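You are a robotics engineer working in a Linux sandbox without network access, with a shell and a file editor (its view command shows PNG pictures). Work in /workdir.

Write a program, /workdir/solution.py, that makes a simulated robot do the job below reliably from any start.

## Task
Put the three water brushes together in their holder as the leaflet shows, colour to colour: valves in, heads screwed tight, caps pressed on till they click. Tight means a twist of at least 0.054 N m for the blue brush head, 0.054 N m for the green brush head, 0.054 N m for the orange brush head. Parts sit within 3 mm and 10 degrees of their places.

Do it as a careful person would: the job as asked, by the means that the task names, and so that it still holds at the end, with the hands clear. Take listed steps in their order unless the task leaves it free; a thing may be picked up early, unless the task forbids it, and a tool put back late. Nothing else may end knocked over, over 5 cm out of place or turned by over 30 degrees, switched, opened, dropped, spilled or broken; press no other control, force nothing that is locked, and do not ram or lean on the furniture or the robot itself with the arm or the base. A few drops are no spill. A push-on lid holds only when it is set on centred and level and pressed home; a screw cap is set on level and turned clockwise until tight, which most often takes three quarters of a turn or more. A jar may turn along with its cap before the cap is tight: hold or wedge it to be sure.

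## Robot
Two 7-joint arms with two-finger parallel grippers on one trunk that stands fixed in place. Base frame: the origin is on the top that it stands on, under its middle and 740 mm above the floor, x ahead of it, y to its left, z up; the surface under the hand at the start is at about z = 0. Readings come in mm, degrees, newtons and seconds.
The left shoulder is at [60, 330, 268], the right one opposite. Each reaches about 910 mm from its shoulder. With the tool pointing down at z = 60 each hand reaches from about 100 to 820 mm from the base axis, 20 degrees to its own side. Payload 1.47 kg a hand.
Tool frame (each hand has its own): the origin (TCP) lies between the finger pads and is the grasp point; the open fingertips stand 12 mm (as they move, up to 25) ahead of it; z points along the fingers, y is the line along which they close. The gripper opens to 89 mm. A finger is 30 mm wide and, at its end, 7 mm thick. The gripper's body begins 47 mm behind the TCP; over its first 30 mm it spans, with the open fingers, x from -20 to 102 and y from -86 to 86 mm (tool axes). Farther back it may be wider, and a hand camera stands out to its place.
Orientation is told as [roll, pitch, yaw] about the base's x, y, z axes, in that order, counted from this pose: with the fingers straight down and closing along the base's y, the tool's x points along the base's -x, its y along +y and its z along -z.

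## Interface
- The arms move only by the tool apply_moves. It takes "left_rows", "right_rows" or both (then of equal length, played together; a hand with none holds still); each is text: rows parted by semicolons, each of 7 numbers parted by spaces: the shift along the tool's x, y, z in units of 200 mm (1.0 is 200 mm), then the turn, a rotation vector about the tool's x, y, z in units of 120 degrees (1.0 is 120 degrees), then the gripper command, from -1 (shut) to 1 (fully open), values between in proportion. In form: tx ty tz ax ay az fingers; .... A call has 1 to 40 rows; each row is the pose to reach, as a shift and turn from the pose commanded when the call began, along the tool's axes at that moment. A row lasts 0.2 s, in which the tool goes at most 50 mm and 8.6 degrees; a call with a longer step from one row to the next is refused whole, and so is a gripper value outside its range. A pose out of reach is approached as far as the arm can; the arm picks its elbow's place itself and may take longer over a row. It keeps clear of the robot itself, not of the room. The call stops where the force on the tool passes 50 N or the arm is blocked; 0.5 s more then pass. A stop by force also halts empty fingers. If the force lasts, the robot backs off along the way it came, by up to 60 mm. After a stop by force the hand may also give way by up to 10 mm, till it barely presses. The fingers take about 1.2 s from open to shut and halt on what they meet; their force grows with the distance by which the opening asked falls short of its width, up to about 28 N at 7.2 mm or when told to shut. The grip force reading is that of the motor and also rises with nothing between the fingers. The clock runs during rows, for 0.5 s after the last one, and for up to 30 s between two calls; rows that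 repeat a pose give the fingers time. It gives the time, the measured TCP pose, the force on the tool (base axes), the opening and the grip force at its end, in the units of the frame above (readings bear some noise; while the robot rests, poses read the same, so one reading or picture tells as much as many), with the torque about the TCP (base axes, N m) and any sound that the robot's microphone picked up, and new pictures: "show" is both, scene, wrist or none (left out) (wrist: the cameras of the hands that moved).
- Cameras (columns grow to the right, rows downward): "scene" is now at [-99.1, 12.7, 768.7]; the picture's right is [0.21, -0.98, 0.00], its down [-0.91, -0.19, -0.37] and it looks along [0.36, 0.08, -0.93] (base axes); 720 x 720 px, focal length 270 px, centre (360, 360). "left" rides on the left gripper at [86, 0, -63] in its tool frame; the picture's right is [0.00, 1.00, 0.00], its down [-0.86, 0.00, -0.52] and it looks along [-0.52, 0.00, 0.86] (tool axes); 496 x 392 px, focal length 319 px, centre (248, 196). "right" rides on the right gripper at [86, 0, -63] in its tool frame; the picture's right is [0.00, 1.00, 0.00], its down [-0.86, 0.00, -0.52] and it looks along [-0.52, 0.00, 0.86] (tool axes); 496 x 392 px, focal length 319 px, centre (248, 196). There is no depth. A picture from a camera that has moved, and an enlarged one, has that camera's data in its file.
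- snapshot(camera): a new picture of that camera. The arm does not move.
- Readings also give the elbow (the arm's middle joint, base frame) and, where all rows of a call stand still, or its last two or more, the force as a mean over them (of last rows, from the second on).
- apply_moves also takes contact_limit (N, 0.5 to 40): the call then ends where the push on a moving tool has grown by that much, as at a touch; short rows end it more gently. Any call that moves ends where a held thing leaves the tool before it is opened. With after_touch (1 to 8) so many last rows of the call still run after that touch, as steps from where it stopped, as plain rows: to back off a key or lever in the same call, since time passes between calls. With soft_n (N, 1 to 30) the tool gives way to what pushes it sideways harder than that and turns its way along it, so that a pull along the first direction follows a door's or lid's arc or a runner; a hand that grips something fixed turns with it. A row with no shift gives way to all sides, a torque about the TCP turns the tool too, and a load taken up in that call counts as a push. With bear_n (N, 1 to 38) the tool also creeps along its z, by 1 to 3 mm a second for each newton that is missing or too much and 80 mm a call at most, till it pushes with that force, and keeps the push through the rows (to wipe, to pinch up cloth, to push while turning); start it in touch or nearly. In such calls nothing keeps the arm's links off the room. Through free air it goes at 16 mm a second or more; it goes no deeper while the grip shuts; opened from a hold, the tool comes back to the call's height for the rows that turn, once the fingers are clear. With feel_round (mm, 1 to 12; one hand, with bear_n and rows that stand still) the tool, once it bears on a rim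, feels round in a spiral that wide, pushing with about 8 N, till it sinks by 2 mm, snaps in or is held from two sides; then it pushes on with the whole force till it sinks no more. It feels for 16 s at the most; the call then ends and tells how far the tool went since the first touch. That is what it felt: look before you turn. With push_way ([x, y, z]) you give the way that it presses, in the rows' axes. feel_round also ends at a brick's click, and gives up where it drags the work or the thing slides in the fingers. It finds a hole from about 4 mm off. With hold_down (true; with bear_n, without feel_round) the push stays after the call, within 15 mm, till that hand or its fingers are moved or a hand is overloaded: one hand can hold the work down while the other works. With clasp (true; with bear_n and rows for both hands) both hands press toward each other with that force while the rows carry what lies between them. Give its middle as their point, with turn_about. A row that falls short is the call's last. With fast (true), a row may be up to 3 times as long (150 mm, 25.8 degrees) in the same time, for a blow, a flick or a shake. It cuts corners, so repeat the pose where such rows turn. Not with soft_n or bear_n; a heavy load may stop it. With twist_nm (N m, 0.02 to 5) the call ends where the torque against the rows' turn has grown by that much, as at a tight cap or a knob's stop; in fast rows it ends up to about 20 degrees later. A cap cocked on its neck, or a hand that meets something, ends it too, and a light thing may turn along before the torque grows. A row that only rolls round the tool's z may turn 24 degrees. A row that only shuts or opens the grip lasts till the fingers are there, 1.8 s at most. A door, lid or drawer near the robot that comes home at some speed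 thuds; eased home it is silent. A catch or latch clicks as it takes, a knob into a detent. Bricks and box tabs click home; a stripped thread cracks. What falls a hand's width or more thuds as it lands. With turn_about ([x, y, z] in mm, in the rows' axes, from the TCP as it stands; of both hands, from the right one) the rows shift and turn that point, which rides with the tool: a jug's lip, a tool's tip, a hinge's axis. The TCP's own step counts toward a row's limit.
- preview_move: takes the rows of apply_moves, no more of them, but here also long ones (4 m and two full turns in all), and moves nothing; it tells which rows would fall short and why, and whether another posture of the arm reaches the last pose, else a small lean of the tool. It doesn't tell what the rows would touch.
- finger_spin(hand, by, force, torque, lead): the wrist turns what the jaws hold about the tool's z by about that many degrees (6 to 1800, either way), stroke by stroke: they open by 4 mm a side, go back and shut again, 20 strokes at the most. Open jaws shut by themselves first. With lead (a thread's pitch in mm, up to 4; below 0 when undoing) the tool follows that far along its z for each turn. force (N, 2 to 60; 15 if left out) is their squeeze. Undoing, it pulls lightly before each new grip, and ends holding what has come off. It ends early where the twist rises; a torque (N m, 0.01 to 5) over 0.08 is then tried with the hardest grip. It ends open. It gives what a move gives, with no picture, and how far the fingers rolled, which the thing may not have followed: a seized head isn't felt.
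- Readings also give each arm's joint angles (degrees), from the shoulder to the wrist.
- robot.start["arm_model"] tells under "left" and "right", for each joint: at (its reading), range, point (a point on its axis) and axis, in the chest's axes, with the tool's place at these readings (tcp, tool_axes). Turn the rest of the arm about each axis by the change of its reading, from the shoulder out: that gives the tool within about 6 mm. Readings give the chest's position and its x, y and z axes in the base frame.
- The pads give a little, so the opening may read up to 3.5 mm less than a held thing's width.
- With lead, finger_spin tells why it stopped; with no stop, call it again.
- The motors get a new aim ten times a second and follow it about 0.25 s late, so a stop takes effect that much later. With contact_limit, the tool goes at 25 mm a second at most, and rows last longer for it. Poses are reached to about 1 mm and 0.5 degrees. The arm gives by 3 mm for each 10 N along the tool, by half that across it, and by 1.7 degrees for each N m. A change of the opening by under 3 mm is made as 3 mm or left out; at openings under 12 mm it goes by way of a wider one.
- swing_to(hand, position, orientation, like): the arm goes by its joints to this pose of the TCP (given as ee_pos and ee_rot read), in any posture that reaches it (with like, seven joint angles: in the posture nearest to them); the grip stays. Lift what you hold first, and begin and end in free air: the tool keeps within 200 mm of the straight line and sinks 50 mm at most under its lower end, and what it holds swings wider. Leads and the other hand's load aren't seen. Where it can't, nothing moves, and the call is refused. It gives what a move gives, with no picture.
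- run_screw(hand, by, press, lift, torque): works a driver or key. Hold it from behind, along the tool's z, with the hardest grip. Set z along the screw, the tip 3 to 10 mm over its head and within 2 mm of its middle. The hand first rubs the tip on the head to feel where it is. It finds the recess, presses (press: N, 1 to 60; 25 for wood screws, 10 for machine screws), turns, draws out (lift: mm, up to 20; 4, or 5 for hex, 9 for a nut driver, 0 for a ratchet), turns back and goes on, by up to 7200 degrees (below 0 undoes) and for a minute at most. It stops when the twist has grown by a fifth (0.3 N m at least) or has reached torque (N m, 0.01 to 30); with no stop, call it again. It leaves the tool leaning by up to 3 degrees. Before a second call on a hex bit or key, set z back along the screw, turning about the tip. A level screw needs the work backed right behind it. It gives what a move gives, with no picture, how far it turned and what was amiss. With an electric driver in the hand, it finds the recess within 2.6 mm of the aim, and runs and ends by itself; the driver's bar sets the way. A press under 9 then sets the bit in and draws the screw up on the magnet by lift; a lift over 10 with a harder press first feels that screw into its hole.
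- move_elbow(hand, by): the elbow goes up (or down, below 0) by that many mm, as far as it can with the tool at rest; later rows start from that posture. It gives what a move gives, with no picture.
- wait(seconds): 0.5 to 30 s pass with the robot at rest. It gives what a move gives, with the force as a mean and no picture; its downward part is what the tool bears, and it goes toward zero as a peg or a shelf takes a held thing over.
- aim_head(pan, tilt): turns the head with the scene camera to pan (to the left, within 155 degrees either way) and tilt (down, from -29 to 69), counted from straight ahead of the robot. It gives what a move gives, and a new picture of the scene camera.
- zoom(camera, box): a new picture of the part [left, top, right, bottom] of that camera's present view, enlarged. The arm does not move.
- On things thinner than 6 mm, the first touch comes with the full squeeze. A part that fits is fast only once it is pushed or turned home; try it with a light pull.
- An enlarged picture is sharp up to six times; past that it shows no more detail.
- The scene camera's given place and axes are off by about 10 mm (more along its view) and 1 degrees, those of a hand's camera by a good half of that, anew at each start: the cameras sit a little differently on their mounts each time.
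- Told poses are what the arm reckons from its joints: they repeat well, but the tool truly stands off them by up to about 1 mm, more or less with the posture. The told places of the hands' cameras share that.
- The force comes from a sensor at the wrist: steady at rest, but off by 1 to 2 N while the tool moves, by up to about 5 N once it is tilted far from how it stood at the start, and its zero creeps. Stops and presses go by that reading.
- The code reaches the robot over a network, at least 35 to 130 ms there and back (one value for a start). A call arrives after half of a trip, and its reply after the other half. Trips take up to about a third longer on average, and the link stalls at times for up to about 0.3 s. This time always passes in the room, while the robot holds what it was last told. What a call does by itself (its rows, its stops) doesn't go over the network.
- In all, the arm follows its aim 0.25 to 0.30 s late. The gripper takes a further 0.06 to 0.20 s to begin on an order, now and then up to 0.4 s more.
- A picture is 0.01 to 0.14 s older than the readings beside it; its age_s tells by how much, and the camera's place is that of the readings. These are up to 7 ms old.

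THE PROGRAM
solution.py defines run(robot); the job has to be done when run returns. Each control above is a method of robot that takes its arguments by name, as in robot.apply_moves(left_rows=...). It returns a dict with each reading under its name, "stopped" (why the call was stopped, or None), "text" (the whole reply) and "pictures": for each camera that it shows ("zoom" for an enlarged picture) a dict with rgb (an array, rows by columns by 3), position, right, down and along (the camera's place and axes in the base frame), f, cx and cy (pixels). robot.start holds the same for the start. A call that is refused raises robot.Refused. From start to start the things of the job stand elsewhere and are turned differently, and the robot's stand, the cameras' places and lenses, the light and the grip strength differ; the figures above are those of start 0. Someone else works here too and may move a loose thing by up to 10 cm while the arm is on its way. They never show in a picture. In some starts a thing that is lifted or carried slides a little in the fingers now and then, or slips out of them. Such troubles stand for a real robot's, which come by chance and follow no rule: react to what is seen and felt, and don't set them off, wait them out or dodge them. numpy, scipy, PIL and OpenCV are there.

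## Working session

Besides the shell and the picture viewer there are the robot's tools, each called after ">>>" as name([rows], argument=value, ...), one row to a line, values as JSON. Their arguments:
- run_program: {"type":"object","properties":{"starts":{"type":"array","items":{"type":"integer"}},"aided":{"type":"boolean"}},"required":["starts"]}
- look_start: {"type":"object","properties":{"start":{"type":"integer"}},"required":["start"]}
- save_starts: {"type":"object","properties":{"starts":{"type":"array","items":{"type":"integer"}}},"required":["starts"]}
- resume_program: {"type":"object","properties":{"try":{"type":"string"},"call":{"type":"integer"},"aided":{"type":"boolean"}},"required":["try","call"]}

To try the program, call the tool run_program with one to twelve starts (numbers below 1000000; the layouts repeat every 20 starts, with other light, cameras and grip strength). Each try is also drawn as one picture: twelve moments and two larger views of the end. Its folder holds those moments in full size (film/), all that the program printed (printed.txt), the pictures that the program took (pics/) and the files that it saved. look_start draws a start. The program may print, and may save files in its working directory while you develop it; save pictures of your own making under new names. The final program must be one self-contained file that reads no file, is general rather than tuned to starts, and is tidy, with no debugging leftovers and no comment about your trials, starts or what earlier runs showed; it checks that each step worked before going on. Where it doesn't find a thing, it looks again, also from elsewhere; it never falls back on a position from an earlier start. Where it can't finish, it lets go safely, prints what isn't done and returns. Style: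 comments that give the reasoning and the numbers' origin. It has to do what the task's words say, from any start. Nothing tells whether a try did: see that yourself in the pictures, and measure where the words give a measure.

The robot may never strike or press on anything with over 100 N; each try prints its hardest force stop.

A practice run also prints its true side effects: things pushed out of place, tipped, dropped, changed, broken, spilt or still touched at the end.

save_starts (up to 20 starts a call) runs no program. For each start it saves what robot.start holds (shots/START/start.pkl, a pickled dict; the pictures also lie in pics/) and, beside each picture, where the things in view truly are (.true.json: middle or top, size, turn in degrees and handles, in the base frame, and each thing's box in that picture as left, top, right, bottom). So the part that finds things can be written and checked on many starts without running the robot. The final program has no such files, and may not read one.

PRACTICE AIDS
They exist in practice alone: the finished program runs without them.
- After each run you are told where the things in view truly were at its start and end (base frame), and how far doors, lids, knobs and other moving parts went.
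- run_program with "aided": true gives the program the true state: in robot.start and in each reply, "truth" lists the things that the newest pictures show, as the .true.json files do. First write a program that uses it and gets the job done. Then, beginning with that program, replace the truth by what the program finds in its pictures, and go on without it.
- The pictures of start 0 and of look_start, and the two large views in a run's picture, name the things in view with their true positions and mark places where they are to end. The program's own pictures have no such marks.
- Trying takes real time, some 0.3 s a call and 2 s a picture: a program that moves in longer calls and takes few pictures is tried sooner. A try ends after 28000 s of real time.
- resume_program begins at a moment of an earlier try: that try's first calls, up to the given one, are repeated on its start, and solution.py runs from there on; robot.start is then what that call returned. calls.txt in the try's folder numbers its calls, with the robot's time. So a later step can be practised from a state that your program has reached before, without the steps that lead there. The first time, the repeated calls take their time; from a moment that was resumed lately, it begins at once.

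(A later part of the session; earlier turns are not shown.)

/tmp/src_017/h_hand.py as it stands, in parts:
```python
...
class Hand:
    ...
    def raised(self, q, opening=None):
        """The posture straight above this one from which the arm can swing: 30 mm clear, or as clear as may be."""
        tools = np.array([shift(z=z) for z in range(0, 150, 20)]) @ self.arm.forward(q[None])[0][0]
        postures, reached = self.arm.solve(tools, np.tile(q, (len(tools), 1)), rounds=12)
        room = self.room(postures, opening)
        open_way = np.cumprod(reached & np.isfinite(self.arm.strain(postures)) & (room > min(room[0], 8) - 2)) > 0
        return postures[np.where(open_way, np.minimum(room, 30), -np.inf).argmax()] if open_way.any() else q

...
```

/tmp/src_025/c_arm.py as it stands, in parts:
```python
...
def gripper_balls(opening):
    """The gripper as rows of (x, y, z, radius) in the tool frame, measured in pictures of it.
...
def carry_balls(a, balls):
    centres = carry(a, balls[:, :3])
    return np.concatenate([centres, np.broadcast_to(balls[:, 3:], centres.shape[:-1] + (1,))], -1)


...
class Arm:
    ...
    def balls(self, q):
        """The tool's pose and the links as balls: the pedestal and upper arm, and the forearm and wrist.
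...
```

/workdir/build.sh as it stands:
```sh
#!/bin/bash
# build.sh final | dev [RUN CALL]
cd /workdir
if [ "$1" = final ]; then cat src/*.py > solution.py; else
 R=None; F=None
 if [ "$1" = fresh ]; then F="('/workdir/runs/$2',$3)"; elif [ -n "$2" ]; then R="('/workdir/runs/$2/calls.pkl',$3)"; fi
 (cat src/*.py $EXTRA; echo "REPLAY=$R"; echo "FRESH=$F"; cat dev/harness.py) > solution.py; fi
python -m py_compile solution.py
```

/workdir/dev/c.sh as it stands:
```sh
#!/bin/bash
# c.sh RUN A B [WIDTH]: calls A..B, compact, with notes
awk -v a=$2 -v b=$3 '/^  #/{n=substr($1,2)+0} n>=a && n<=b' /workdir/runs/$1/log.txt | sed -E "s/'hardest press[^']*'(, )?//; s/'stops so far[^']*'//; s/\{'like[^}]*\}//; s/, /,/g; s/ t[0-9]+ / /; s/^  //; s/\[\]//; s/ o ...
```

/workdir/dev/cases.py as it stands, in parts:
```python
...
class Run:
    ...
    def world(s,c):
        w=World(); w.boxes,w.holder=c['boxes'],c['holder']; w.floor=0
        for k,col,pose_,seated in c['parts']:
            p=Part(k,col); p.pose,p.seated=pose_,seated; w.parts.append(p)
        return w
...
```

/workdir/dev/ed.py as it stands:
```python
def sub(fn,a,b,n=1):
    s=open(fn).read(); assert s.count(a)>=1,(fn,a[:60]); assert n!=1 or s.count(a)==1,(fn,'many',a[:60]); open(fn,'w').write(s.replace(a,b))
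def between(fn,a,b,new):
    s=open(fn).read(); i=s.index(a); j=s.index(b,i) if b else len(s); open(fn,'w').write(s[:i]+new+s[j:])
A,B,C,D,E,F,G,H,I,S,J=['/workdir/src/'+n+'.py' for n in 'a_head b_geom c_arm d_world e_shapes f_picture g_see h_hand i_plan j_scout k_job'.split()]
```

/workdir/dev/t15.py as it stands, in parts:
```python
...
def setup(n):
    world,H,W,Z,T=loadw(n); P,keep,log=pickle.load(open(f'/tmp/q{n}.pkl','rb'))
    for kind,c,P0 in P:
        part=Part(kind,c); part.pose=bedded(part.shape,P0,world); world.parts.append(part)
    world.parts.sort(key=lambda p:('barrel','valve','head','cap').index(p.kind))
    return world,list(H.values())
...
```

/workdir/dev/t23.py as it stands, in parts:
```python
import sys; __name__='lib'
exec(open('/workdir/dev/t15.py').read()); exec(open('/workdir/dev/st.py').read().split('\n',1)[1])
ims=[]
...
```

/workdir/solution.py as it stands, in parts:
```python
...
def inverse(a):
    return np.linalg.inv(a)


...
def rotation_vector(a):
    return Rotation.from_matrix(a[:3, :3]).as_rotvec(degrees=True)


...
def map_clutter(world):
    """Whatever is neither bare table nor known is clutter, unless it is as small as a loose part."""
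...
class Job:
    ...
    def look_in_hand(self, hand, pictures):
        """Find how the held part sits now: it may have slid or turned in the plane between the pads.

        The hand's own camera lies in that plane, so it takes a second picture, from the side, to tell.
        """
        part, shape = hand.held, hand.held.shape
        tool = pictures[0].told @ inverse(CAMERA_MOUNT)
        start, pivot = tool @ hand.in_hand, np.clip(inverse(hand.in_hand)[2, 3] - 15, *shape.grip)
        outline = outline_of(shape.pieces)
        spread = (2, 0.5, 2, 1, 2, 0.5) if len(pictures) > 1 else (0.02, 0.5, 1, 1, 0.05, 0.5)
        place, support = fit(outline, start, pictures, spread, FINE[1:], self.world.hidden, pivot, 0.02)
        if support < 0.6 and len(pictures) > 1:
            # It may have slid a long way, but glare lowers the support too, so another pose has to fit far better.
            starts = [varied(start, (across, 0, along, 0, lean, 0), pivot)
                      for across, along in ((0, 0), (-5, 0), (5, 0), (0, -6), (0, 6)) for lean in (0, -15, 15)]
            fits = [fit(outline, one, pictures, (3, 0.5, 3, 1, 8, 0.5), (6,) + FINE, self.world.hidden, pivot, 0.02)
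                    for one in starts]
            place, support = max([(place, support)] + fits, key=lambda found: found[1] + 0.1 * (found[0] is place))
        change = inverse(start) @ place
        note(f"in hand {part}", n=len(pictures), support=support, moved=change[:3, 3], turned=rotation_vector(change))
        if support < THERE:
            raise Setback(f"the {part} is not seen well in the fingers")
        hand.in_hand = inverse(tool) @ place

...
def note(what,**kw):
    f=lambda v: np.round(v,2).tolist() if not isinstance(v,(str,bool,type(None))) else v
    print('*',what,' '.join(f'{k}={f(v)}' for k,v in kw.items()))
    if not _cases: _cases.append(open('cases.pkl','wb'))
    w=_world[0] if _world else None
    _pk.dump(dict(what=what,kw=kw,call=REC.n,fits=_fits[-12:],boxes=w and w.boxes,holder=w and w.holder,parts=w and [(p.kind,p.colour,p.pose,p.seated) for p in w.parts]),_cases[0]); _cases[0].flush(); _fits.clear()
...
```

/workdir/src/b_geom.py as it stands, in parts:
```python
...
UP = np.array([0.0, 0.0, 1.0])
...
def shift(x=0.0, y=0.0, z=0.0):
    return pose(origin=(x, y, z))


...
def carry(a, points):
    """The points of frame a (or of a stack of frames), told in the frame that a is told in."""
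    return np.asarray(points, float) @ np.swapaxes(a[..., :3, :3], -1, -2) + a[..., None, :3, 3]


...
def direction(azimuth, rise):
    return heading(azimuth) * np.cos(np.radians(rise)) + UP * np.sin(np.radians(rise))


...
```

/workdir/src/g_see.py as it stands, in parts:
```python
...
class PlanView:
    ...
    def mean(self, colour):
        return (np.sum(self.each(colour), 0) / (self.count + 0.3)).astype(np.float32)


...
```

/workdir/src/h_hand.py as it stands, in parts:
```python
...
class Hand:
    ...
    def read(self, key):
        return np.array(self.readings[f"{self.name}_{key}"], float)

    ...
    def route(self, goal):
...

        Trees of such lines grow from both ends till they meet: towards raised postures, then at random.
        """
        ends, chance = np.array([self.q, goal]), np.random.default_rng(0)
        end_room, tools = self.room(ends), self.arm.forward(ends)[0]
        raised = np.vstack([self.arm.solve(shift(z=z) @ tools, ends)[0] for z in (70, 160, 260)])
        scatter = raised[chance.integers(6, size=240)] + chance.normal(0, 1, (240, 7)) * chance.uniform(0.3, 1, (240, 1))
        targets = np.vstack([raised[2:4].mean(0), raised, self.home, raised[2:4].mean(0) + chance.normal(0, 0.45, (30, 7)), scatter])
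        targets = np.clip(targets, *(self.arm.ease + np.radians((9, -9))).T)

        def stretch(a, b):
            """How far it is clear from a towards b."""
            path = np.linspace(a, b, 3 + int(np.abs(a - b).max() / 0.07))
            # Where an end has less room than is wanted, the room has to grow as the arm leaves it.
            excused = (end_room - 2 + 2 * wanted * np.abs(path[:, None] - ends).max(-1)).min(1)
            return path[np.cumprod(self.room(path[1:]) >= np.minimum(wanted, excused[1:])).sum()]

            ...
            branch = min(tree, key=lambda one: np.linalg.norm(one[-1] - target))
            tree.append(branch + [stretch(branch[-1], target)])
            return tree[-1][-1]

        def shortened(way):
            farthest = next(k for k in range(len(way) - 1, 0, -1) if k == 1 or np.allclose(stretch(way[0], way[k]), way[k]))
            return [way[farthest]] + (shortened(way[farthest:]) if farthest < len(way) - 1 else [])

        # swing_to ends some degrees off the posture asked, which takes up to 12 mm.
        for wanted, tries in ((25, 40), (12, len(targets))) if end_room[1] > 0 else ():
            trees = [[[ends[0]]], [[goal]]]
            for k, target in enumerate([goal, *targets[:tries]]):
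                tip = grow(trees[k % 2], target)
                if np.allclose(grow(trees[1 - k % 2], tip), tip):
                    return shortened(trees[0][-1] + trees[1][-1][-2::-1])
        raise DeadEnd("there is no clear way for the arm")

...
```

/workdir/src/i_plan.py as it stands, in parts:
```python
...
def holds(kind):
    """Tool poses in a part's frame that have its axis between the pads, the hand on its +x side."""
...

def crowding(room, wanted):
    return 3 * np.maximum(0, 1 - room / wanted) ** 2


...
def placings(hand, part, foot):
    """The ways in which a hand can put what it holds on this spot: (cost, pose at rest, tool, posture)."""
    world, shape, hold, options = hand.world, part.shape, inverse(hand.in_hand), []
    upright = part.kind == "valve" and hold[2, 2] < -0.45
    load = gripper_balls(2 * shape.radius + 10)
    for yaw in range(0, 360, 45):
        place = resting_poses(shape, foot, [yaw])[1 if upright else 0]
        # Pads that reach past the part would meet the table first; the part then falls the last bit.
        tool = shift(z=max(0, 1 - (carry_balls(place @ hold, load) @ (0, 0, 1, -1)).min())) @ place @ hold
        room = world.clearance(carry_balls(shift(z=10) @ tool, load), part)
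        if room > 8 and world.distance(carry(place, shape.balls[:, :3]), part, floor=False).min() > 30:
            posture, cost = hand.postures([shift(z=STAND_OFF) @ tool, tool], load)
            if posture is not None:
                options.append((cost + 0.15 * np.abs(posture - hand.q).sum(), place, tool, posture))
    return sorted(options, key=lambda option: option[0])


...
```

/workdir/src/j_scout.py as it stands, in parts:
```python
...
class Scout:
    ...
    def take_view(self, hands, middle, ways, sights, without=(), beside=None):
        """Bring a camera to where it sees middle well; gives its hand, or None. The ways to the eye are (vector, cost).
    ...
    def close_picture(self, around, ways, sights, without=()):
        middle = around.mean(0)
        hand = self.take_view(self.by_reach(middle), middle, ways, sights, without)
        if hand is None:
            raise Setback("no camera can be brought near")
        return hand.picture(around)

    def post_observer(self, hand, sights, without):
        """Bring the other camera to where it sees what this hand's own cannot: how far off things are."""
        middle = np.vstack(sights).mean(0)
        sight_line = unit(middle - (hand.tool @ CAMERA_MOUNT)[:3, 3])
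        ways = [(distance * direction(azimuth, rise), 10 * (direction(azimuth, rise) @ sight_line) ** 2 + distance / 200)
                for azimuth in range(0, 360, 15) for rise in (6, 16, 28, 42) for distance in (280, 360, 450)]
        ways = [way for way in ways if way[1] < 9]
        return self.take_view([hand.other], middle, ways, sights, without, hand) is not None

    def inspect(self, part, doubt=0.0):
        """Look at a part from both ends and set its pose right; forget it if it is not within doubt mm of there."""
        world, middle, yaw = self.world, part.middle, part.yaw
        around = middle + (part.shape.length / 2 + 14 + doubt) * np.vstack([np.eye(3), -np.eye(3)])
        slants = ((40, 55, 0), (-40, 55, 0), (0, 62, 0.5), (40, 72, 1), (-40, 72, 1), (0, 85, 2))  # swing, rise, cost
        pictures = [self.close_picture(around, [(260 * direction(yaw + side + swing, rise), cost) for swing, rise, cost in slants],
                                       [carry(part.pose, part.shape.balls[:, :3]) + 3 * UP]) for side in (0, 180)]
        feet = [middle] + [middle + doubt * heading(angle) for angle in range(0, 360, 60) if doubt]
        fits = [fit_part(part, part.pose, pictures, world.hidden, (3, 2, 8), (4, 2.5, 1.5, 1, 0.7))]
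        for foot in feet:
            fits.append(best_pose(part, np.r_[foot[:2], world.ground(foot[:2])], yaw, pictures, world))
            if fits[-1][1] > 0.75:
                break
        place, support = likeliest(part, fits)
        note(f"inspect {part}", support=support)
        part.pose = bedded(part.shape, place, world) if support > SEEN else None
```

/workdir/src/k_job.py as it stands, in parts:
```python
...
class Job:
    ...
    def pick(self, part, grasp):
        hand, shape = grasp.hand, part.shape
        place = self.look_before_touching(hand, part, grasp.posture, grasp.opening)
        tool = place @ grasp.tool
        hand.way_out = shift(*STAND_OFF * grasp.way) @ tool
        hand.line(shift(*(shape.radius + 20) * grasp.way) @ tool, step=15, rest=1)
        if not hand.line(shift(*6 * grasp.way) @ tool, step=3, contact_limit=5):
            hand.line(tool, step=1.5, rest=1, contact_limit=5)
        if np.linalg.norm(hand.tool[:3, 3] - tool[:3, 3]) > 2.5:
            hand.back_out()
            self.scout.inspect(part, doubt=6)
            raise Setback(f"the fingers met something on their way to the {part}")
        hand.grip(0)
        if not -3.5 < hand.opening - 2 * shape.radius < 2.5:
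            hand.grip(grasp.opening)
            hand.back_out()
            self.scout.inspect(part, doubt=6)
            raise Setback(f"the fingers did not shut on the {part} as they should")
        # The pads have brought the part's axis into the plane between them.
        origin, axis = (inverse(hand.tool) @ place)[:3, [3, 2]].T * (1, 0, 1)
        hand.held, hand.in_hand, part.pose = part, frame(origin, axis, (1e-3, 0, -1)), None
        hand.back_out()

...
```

View /workdir/pics/m.png

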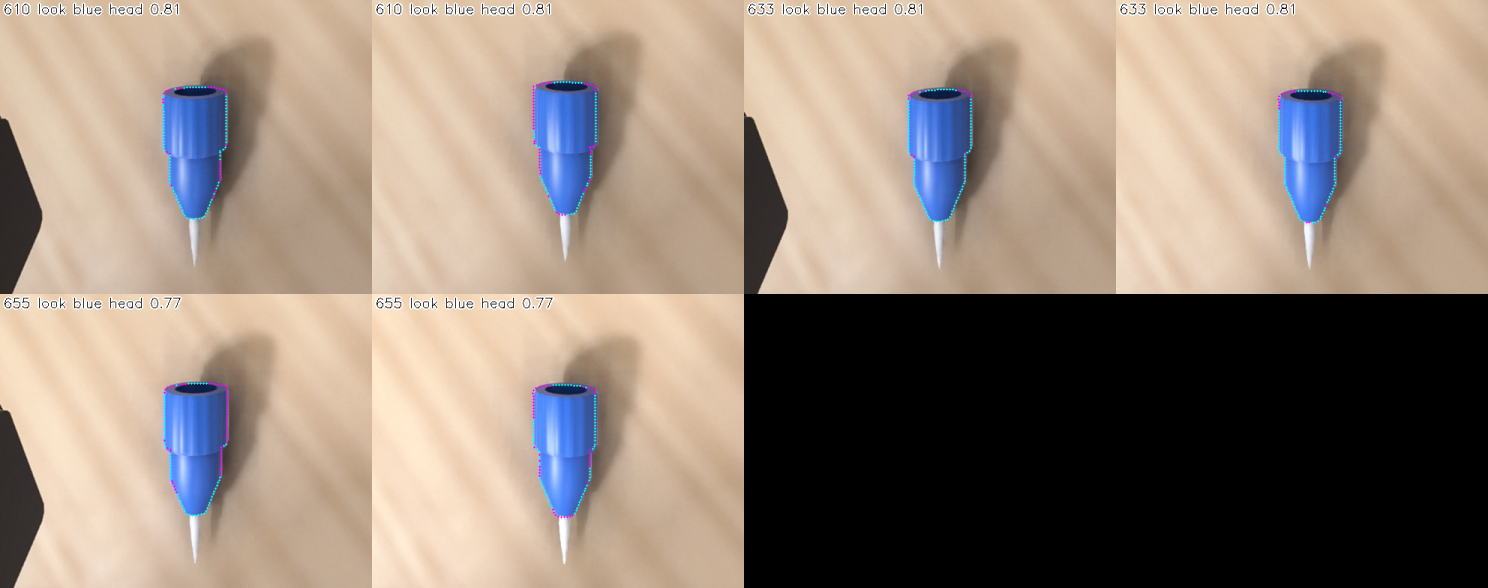

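```bash
cd /workdir && export OMP_NUM_THREADS=1 && cat > /tmp/e.py <<'E'
exec(open('/workdir/dev/ed.py').read())
sub(I,'''def crowding(room, wanted):''','''def off_the_table(tool, opening, gap):
    """A tool pose, raised if the fingers would be nearer to the table than this."""
    return shift(z=max(0, gap - (carry_balls(tool, gripper_balls(opening)) @ (0, 0, 1, -1)).min())) @ tool


def crowding(room, wanted):''')
sub(I,'''        tool = shift(z=max(0, 1 - (carry_balls(place @ hold, load) @ (0, 0, 1, -1)).min())) @ place @ hold
''','''        tool = off_the_table(place @ hold, 2 * shape.radius + 10, 1)
''')
sub(J,'''        tool = place @ grasp.tool
''','''        tool = off_the_table(place @ grasp.tool, grasp.opening, 0)  # glare can make a part seem to lie too low
''')
E
python /tmp/e.py; dev/s.sh '025_start34'; dev/c.sh 025_start34 218 237 200 | grep -v zoom;  dev/c.sh 025_start34 498 520 200 | grep -v zoom; python dev/cases.py 025_start34 'in hand orange barrel|look valve' 225 512
```

```text
== 025_start34
[41 !no camera can be brought near] [73 aside orange head] [100 aside green head] [130 aside blue head] [164 !the orange cap lies otherwise than was planned for] [176 aside orange cap] [235 !the orange barrel is not seen well in the fingers] [236 aside orange barrel] +ob +gb +bb +vo +vg [514 !the fingers did not shut on the valve blue as they should] [541 NOWAY l[48, 41]close_picture] [541 NOWAY l[48, 45]close_picture] [568 aside valve blue] [607 aside valve blue] [686 REFUSED it found no way there; nothin] [688 REFUSED it found no way there; nothin] [690 !the robot refused swing_to: it found no way there; nothing moved] +vb +oh +gh +bh +oc +gc +bc [1288 All threees are put together.] [1288 cpu 619 MB 375]
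   repeated: {'aside valve blue': 3, 'REFUSED it found no way there; nothin': 3}
#218 swing_ r [247.7,245.2,308.9] [-36.4,12.9,-108.5] F [0.3,0.1,0.0] Tz 0.07 w 14.8 q [57,21,2,85,39,75,-27] 
#219 swing_ r [254.4,215.7,344.8] [-37.7,-0.3,-137.0] F [0.5,0.2,0.0] Tz 0.07 w 14.8 q [50,10,8,94,38,70,3] 
#220 swing_ r [262.5,142.8,395.7] [-30.8,-25.7,164.3] F [0.3,0.1,-0.3] Tz 0.05 w 14.8 q [47,-12,7,113,39,60,63] 
#221 swing_ r [263.7,102.4,410.0] [-19.7,-37.3,130.3] F [-0.2,0.5,-0.6] Tz 0.03 w 14.8 q [43,-22,9,123,41,56,92] 
#222 swing_ r [264.8,61.1,417.1] [0.2,-44.9,89.9] F [0.1,0.4,-0.6] Tz 0.03 w 14.8 q [43,-33,7,132,41,51,122] 
#223 swing_ r [268.5,99.3,305.4] [3.7,-51.5,91.2] F [0.2,0.1,-0.6] Tz 0.07 w 14.8 q [50,-22,5,142,66,36,94] 
#224 swing_ r [269.7,91.8,234.2] [2.9,-50.2,89.9] F [0.5,0.4,-0.3] Tz 0.1 w 14.8 q [52,-17,5,146,80,28,80] 
#225 swing_ r [265.1,61.4,157.2] [0.0,-44.8,90.0] F [0.3,0.2,-0.7] Tz 0.06 w 14.8 q [53,-11,7,151,92,22,66] 
#226 apply_ r [239.5,61.0,157.7] [0.1,-44.8,90.0] F [0.5,0.5,-0.7] Tz 0.09 w 14.8 q [55,-14,10,153,96,19,67] 
#228 apply_ r [290.3,60.8,156.7] [0.1,-44.8,89.9] F [-0.1,0.2,-0.6] Tz 0.02 w 14.8 q [51,-9,5,148,89,24,66] 
#230 apply_ r [264.6,61.0,157.4] [0.0,-44.8,89.9] F [0.2,0.1,-0.4] Tz 0.05 w 14.8 q [53,-12,8,151,92,22,66] 
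* stack orange barrel by=right support=0.96 moved=[0.23,0.18,0.07] turned=[-0.05,0.01,0.11]
#231 apply_ r [264.7,61.2,142.6] [0.0,-44.8,90.0] F [0.2,0.5,-0.7] Tz 0.04 w 14.8 q [52,-9,8,150,97,22,61] {'contact_limit': 5} 
#232 swing_ l [374.9,151.6,247.5] [43.5,5.3,142.8] F [1.2,-0.8,1.1] Tz -0.14 w 88.8 q [2,-10,3,130,39,84,-47] 
#233 apply_ l [375.0,151.0,207.1] [43.5,5.4,142.9] F [1.4,-0.8,1.3] Tz -0.15 w 88.8 q [2,-7,4,134,40,79,-51] 
* stack orange barrel by=right support=0.95 moved=[-0.07,0.08,-0.02] turned=[-0.03,-0.01,0.02]
* stack orange barrel by=left support=0.28 moved=[-0.46,-0.47,0.25] turned=[0.0,0.0,0.04]
* in hand orange barrel n=1 support=0.31 moved=[-0.0,3.01,0.65] turned=[1.78,0.0,0.08]
Setback: the orange barrel is not seen well in the fingers
#236 apply_ r [264.5,61.2,157.3] [0.1,-44.8,90.0] F [0.2,0.3,-0.8] Tz 0.04 w 14.8 q [52,-11,8,151,92,22,66] 
* aside orange barrel at=[120.88,159.12,7.5] axis=[0.71,-0.71,0.0]
#237 apply_ l [374.6,151.1,246.8] [43.3,5.4,143.0] F [1.3,-0.9,1.2] Tz -0.17 w 88.8 q [2,-10,3,130,39,84,-47] 
#498 apply_ r [95.0,149.3,59.4] [0.4,-31.6,149.9] F [0.4,-0.3,0.6] Tz 0.0 w 24.0 q [66,17,12,131,52,35,62] 
#499 apply_ r [95.1,149.1,39.3] [0.4,-31.6,149.9] F [0.4,-0.6,0.6] Tz -0.02 w 24.0 q [65,20,13,131,54,33,60] {'contact_limit': 5} 
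#500 apply_ r [94.3,148.3,33.6] [0.3,-31.6,149.9] F [0.3,-0.4,0.6] Tz -0.01 w 24.0 q [65,20,13,131,55,32,59] {'contact_limit': 5} 
#501 apply_ r [94.4,148.3,33.6] [0.3,-31.6,149.9] F [0.2,-0.3,0.4] Tz -0.01 w 0.0 q [65,20,13,131,55,32,59] 
#502 apply_ r [94.4,148.3,33.6] [0.3,-31.6,149.9] F [0.4,-0.5,0.6] Tz -0.01 w 24.0 q [65,20,13,131,55,32,59] 
#503 apply_ r [96.5,150.6,88.1] [0.3,-31.5,149.9] F [0.4,-0.5,0.4] Tz -0.02 w 24.0 q [65,13,12,131,49,38,67] 
#504 swing_ r [250.9,156.4,294.9] [-17.4,-27.7,174.4] F [0.5,-0.4,0.3] Tz 0.01 w 24.0 q [52,4,4,106,34,70,54] 
#505 swing_ r [362.4,-13.7,480.8] [-15.0,-10.6,-180.0] F [0.4,-0.6,0.4] Tz 0.0 w 24.0 q [40,-3,-4,81,18,101,41] 
#506 swing_ r [309.7,-340.2,480.1] [0.0,0.1,-179.9] F [0.4,-0.6,0.3] Tz -0.04 w 24.0 q [-2,-35,0,105,0,110,-2] 
#507 swing_ l [179.0,177.6,165.5] [-36.9,19.5,-77.0] F [-0.9,-1.9,0.4] Tz -0.2 w 88.8 q [36,-17,-2,148,14,88,138] 
#508 apply_ l [178.8,177.9,145.3] [-37.0,19.6,-77.1] F [-1.3,-2.1,0.4] Tz -0.22 w 88.8 q [36,-15,-2,150,14,84,137] 
#510 apply_ l [178.0,178.5,165.3] [-36.8,19.4,-77.0] F [-0.9,-1.9,0.1] Tz -0.19 w 88.8 q [36,-18,-2,148,14,88,138] 
#511 swing_ l [310.1,339.7,480.5] [0.0,0.2,-179.8] F [0.4,0.2,0.4] Tz 0.01 w 88.8 q [-2,-35,0,105,0,110,-2] 
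#512 swing_ l [272.0,148.2,321.5] [14.4,-1.9,76.6] F [-0.4,-0.7,0.5] Tz -0.02 w 88.8 q [38,-27,0,126,4,95,-66] 
#513 swing_ l [82.9,102.5,167.2] [18.2,22.9,-19.9] F [-1.7,-0.9,0.1] Tz -0.14 w 88.8 q [76,-19,0,146,8,81,-130] 
* inspect valve blue brush support=0.0
Setback: the fingers did not shut on the valve blue brush as they should
#515 apply_ l [83.2,102.9,207.4] [18.1,22.9,-19.7] F [-1.6,-1.4,0.1] Tz -0.16 w 88.8 q [76,-22,0,142,8,89,-130] 
#516 swing_ l [407.6,265.7,370.2] [-45.6,-35.8,150.7] F [-3.1,-0.7,0.3] Tz -0.38 w 88.8 q [40,-5,0,110,-42,111,-7] 
#517 swing_ l [395.0,299.1,313.1] [9.6,30.6,-83.9] F [-1.3,0.4,0.2] Tz -0.1 w 88.8 q [18,-26,7,132,-29,82,124] 
#518 snapshot left
#519 swing_ l [322.6,304.4,327.4] [-20.1,18.3,-129.6] F [-1.6,-0.4,0.1] Tz -0.12 w 88.8 q [1,-35,19,132,-14,93,70] 
#520 snapshot left
9
```

View /workdir/pics/m.png

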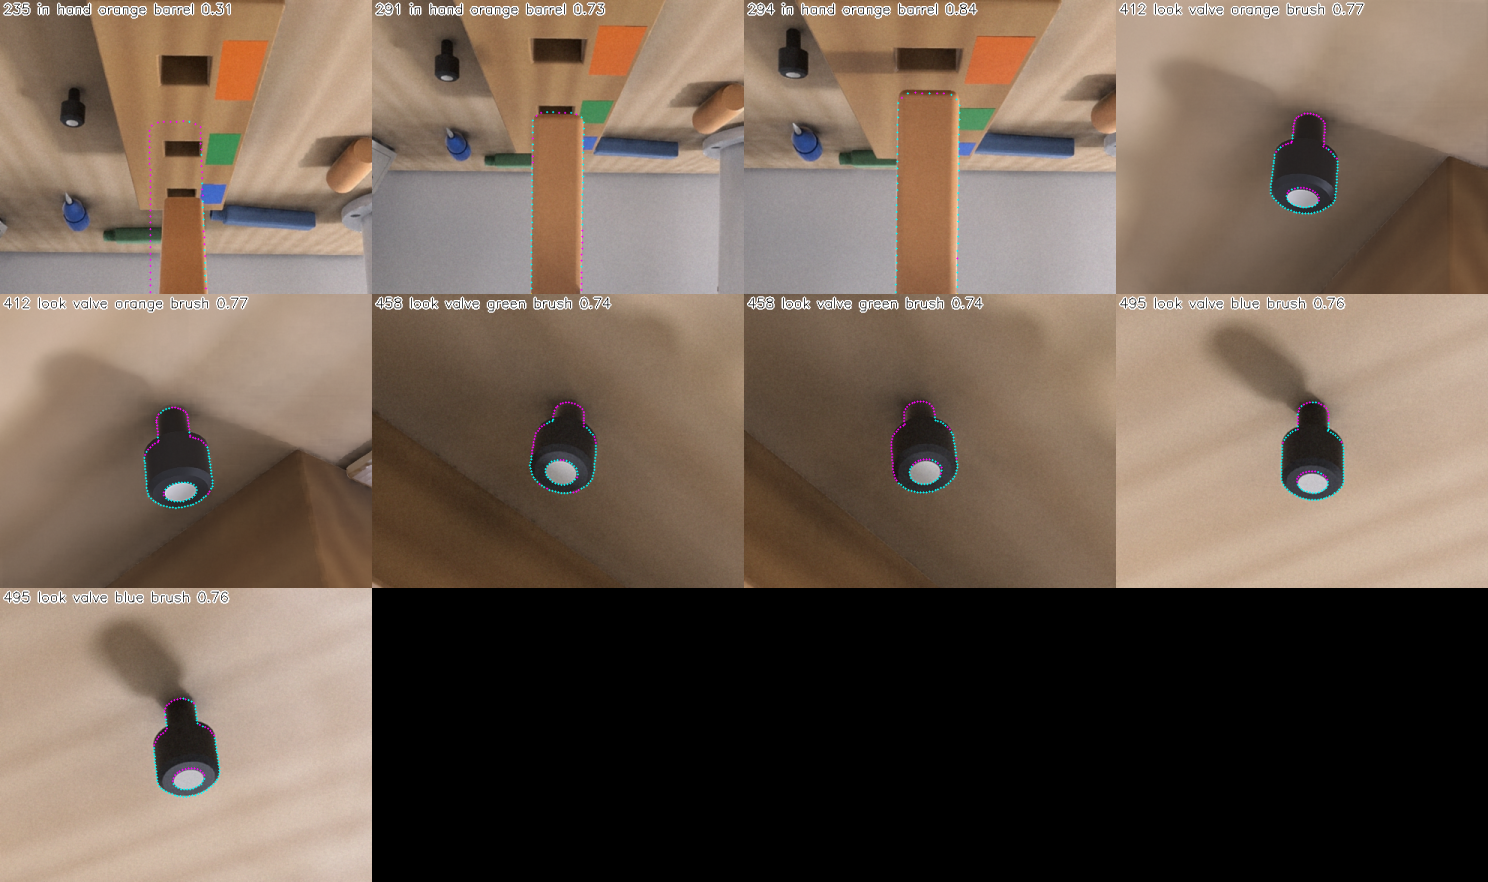

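```bash
cd /workdir && export OMP_NUM_THREADS=1 && cat > /tmp/e.py <<'E'
exec(open('/workdir/dev/ed.py').read())
sub(J,'''        change = inverse(start) @ place
        note(f"in hand {part}", n=len(pictures), support=support, moved=change[:3, 3], turned=rotation_vector(change))
''','''        note(f"in hand {part}", n=len(pictures), support=support, moved=(inverse(start) @ place)[:3, 3], turned=rotation_vector(inverse(start) @ place))
''')
sub('/workdir/build.sh','then cat src/*.py > solution.py','then cat src/*.py | grep -v "^ *note(" > solution.py')
sub('/workdir/dev/t15.py','    world.parts.sort(','    world.bare=world.clutter>0; map_clutter(world)\n    world.parts.sort(')
E
python /tmp/e.py; cat src/*.py | grep -v "^ *note(" | awk 'length>120 {print FILENAME": "length": "$0}'; (python dev/t15.py 'range(20)' > /tmp/t15.txt 2>&1; cat /tmp/t15.txt | cut -c1-150)
```

```text
-: 123:             return ndimage.gaussian_filter1d(profiles, width / pitch, axis=1, order=order, mode="nearest") / pitch ** order
-: 121:         scatter = raised[chance.integers(6, size=240)] + chance.normal(0, 1, (240, 7)) * chance.uniform(0.3, 1, (240, 1))
-: 133:         targets = np.vstack([raised[2:4].mean(0), raised, self.home, raised[2:4].mean(0) + chance.normal(0, 0.45, (30, 7)), scatter])
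-: 124:             farthest = next(k for k in range(len(way) - 1, 0, -1) if k == 1 or np.allclose(stretch(way[0], way[k]), way[k]))
-: 123:     index, tools = np.repeat(usable, len(rolls)), np.vstack([part.pose @ rolls @ holds(part.kind)[k].tool for k in usable])
-: 123:     for (play, price), (ways, toll) in itertools.product(((6, 0), (2.2, 1.2)), ((from_above, 0), (-tools[:, :3, 2], 0.5))):
-: 123:     for (end, way), far in itertools.product([(first, along), (last, -along)][:1 if shape.droop else 2], (15, 30, 45, 65)):
-: 121:         ways = [(distance * direction(azimuth, rise), 10 * (direction(azimuth, rise) @ sight_line) ** 2 + distance / 200)
-: 131:         pictures = [self.close_picture(around, [(260 * direction(yaw + side + swing, rise), cost) for swing, rise, cost in slants],
0 -- l75+9.8 l60-10.3 l45+0.0 l30+0.5 l30+0.6 r60+0.8 r45+8.9 -- r90+1.2 r75+3.6 -- 43s
      orange barrel at [312. 247.   8.] tilt 90 any grasp: 0.1
      green barrel at [263. 362.   8.] tilt 90 any grasp: 3.1
      blue barrel at [121. 201.   8.] tilt 90 any grasp: 2.1
      green head at [ 187. -187.   22.] tilt 98 any grasp: 0.2
      blue head at [140. -75.   8.] tilt 98 any grasp: 5.4
      blue cap at [212. 139.  12.] tilt 85 any grasp: 0.4
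1 -- l45+3.2 l60-4.1 l45+0.2 r45+0.2 l15+0.3 r60+0.7 l75-10.4 l45+0.2 r90-1.2 l60+0.5 l75+6.9 55s
      orange barrel at [411. 209.   8.] tilt 90 any grasp: 0.0
      green head at [156. -10.   8.] tilt 98 any grasp: 1.0
2 l45+2.3 l60+0.5 -- r30+0.6 r45+0.1 r45+0.5 r60+2.1 l60+0.9 l60+1.8 l60+0.1 r75+2.6 l45+0.6 26s
      blue barrel at [459. 296.   8.] tilt 90 any grasp: 1.0
3 r45+2.4 l75-4.1 l60+3.6 l45+0.1 l45+0.0 l45+0.0 l60+0.7 r60+7.8 l45+1.4 r90+1.8 l75+2.3 l75+0.3 21s
4 l75-4.3 r45+1.5 l45+5.5 l45+0.1 l45+0.7 l45+0.1 r75+2.2 l60+1.0 l45+0.9 r90+1.4 l75+7.7 r45+1.6 46s
5 l45+1.6 l60+1.6 l45+1.2 l45+0.1 r15+1.0 l45+0.1 -- l45+2.7 l60+1.9 r75+1.2 r75+2.3 r90+3.0 30s
      orange head at [ 444. -171.    8.] tilt 98 any grasp: None
6 l60+5.0 l75-5.0 l60-3.9 l45+0.2 l45+0.5 l45+0.1 -- -- l60+1.1 r60+1.0 -- l60+0.4 37s
      orange head at [383. -80.   8.] tilt 98 any grasp: None
      green head at [175. 216.   8.] tilt 98 any grasp: 1.0
      green cap at [332.  24.  10.] tilt 90 any grasp: None
7 -- l60+7.4 l60+6.1 l30+0.3 r45+0.2 r45+0.5 r60+2.2 l60+1.1 l45+0.6 r75+0.2 l90+6.4 l60+1.2 36s
      orange barrel at [392. 250.   8.] tilt 90 any grasp: 1.0
8 r60+1.2 l45+2.4 l60-4.3 l45+0.1 r45+0.2 l45+0.9 -- l60+5.5 r45+3.8 l45+0.1 l75+4.9 l60+2.1 44s
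      orange head at [227.  -6.   8.] tilt 98 any grasp: 0.2
9 l45+1.9 l60+0.7 l45+2.0 l45+0.1 l45+0.0 l30+0.5 r60+0.9 -- r90-5.6 r90+0.8 l75+3.7 l60+3.0 35s
      green head at [325. 243.   8.] tilt 98 any grasp: 0.1
10 r60+1.1 l60+3.3 l60+3.2 r15+0.4 l45+0.3 r15+0.4 -- l60+0.9 -- l60+0.7 l75+1.2 r60+0.5 28s
      orange head at [369.  19.   8.] tilt 98 any grasp: None
      blue head at [308. 107.   8.] tilt 98 any grasp: 3.5
11 l60+3.3 l45+1.1 l45+2.5 l45+0.1 r45+0.1 r45+0.7 r60+3.4 l60+4.6 -- l45+0.5 l60+0.4 l60+4.2 28s
      blue head at [ 310. -199.    8.] tilt 98 any grasp: 1.9
12 l60+2.8 l75-6.6 l60+3.9 r45+0.1 l15+0.3 l45+0.2 r60+4.9 -- l60+5.0 l45+0.2 l45+0.8 l45+0.4 24s
      green head at [295. 291.  10.] tilt 91 any grasp: None
13 -- l60+1.3 l45+1.8 r45+0.2 r45+0.8 r45+0.2 -- -- l45+1.4 r45+0.2 l75+5.5 l60+1.0 35s
      orange barrel at [411. 286.   8.] tilt 90 any grasp: 0.6
      orange head at [319. 111.   8.] tilt 98 any grasp: 2.4
      green head at [473. 110.   8.] tilt 98 any grasp: 1.8
14 r45+2.4 -- l60+5.5 l45+0.1 r15+0.3 l45+0.0 l60+4.3 -- r45+11.4 r45+0.5 l75+0.5 l75+7.1 42s
      green barrel at [295. 419.   8.] tilt 90 any grasp: 1.8
      green head at [145. 151.   8.] tilt 98 any grasp: 1.5
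      blue head at [ 110. -178.    8.] tilt 98 any grasp: 5.6
15 r60+1.1 l75-4.2 l45+3.0 l45+0.0 l45+0.0 r45+0.1 -- l60+0.7 -- l75+6.3 -- r75+1.8 31s
      orange head at [221. 185.   8.] tilt 98 any grasp: 0.3
      blue head at [412. 182.   8.] tilt 98 any grasp: 3.1
      green cap at [321. 131.  10.] tilt 90 any grasp: None
16 l60+2.8 l60+7.3 l60+4.9 l45+0.4 l45+0.1 l45+0.0 l75+3.1 -- -- r90+1.2 l45+0.2 l45+2.7 26s
      green head at [207. 204.   8.] tilt 98 any grasp: 2.9
      blue head at [207. 148.   8.] tilt 98 any grasp: 2.9
17 l60+2.4 l60+2.9 l45+2.7 r15+0.6 l45+0.2 l45+1.0 l60+3.1 -- l60+1.3 -- -- r60+0.9 32s
      green head at [433. 249.   8.] tilt 98 any grasp: 1.3
      orange cap at [309. 163.  10.] tilt 90 any grasp: 0.1
      green cap at [437. 170.  10.] tilt 90 any grasp: 0.7
18 l60+5.1 l60+2.1 l45+2.7 r15+0.5 r15+0.4 l45+0.0 r90-4.4 l60+0.5 l60+3.6 l75+1.2 l45+0.9 r60+0.5 32s
19 l60+0.9 l60+2.5 l60+2.5 r15+0.6 r45+0.1 l45+0.4 r90-3.7 r60+4.7 -- r60+0.3 l75+1.0 r60+0.5 27s
      blue head at [472. -13.   8.] tilt 98 any grasp: 0.3
```

```bash
cd /workdir && cat > /tmp/e.py <<'E'
exec(open('/workdir/dev/ed.py').read())
sub(F,'''            return ndimage.gaussian_filter1d(profiles, width / pitch, axis=1, order=order, mode="nearest") / pitch ** order
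''','''            return ndimage.gaussian_filter1d(profiles / pitch ** order, width / pitch, 1, order, mode="nearest")
''')
between(H,'        scatter = raised[chance','        targets = np.clip','''        between = raised[2:4].mean(0)
        near = between + chance.normal(0, 0.45, (30, 7))
        far = raised[chance.integers(6, size=240)] + chance.normal(0, 1, (240, 7)) * chance.uniform(0.3, 1, (240, 1))
        targets = np.vstack([between, raised, self.home, near, far])
''')
between(H,'            farthest = next(k','\n        # swing_to ends','''            last = len(way) - 1
            leap = next(k for k in range(last, 0, -1) if k == 1 or np.allclose(stretch(way[0], way[k]), way[k]))
            return [way[leap]] + (shortened(way[leap:]) if leap < last else [])
''')
sub(I,'''    index, tools = np.repeat(usable, len(rolls)), np.vstack([part.pose @ rolls @ holds(part.kind)[k].tool for k in usable])
''','''    index = np.repeat(usable, len(rolls))
    tools = np.vstack([part.pose @ rolls @ holds(part.kind)[k].tool for k in usable])
''')
sub(I,'''    for (play, price), (ways, toll) in itertools.product(((6, 0), (2.2, 1.2)), ((from_above, 0), (-tools[:, :3, 2], 0.5))):
''','''    approaches = ((from_above, 0), (-tools[:, :3, 2], 0.5))
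    plays = ((6, 0), (2.2, 1.2))  # the gap between a pad and the part, and the cost of making do with that
    for (play, price), (ways, toll) in itertools.product(plays, approaches):
''')
sub(I,'''    for (end, way), far in itertools.product([(first, along), (last, -along)][:1 if shape.droop else 2], (15, 30, 45, 65)):
''','''    ends = [(first, along)] if shape.droop else [(first, along), (last, -along)]
    for (end, way), far in itertools.product(ends, (15, 30, 45, 65)):
''')
between(S,'        ways = [(distance * direction(azimuth, rise), 10 *','        return self.take_view([hand.other]','''        slants = [direction(azimuth, rise) for azimuth in range(0, 360, 15) for rise in (6, 16, 28, 42)]
        ways = [(distance * slant, 10 * (slant @ sight_line) ** 2 + distance / 200)
                for slant in slants for distance in (280, 360, 450)]
        ways = [way for way in ways if way[1] < 9]
''')
between(S,'        pictures = [self.close_picture(around, [(260','        feet = [middle]','''        sight, pictures = carry(part.pose, part.shape.balls[:, :3]) + 3 * UP, []
        for end in (yaw, yaw + 180):
            ways = [(260 * direction(end + swing, rise), cost) for swing, rise, cost in slants]
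            pictures.append(self.close_picture(around, ways, [sight]))
''')
E
python /tmp/e.py; cat src/*.py | grep -v "^ *note(" | awk 'length>120 {print FILENAME": "length": "$0}'; grep -h Setback runs/02[45]*/log.txt | sed -E 's/(orange|green|blue) //; s/ of the brush//' | cut -c1-90 | sort | uniq -c | sort -rn; grep -l thud runs/02[45]*/log.txt; python -m pyflakes --version
```

```text
      8 Setback: the fingers cannot get at the valve
      5 Setback: the fingers met something on their way to the head
      4 Setback: the cap has slipped out of the fingers
      3 Setback: the barrel is not where it was
      3 Setback: the arm would come too near to something
      2 Setback: the fingers did not shut on the valve as they should
      2 Setback: the fingers did not shut on the cap as they should
      2 Setback: the cap lies otherwise than was planned for
      2 Setback: the arm falls short of its aim
      2 Setback: no camera can be brought near
      1 Setback: the valve is not where it was
      1 Setback: the robot refused swing_to: it found no way there; nothing moved
      1 Setback: the cap is not where it was
      1 Setback: the barrel is not seen well in the fingers
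      1 Setback: stopped in row 9 (left hand): the arm was blocked; the commanded pose is now the 
      1 Setback: stopped (left hand): the arm was blocked (forearm on something outside); the comm
python3.13: No module named pyflakes
```

```bash
cd /workdir && ./build.sh dev && rm -rf /tmp/src_026 && cp -r src /tmp/src_026; (nohup sh -c 'for i in $(seq 1 40); do free -m | sed -n 2p; ps -eo rss,cmd --sort=-rss | head -3 | cut -c1-80; sleep 60; done' > /tmp/mon.txt 2>&1 &)
```

```text
(no output)
```

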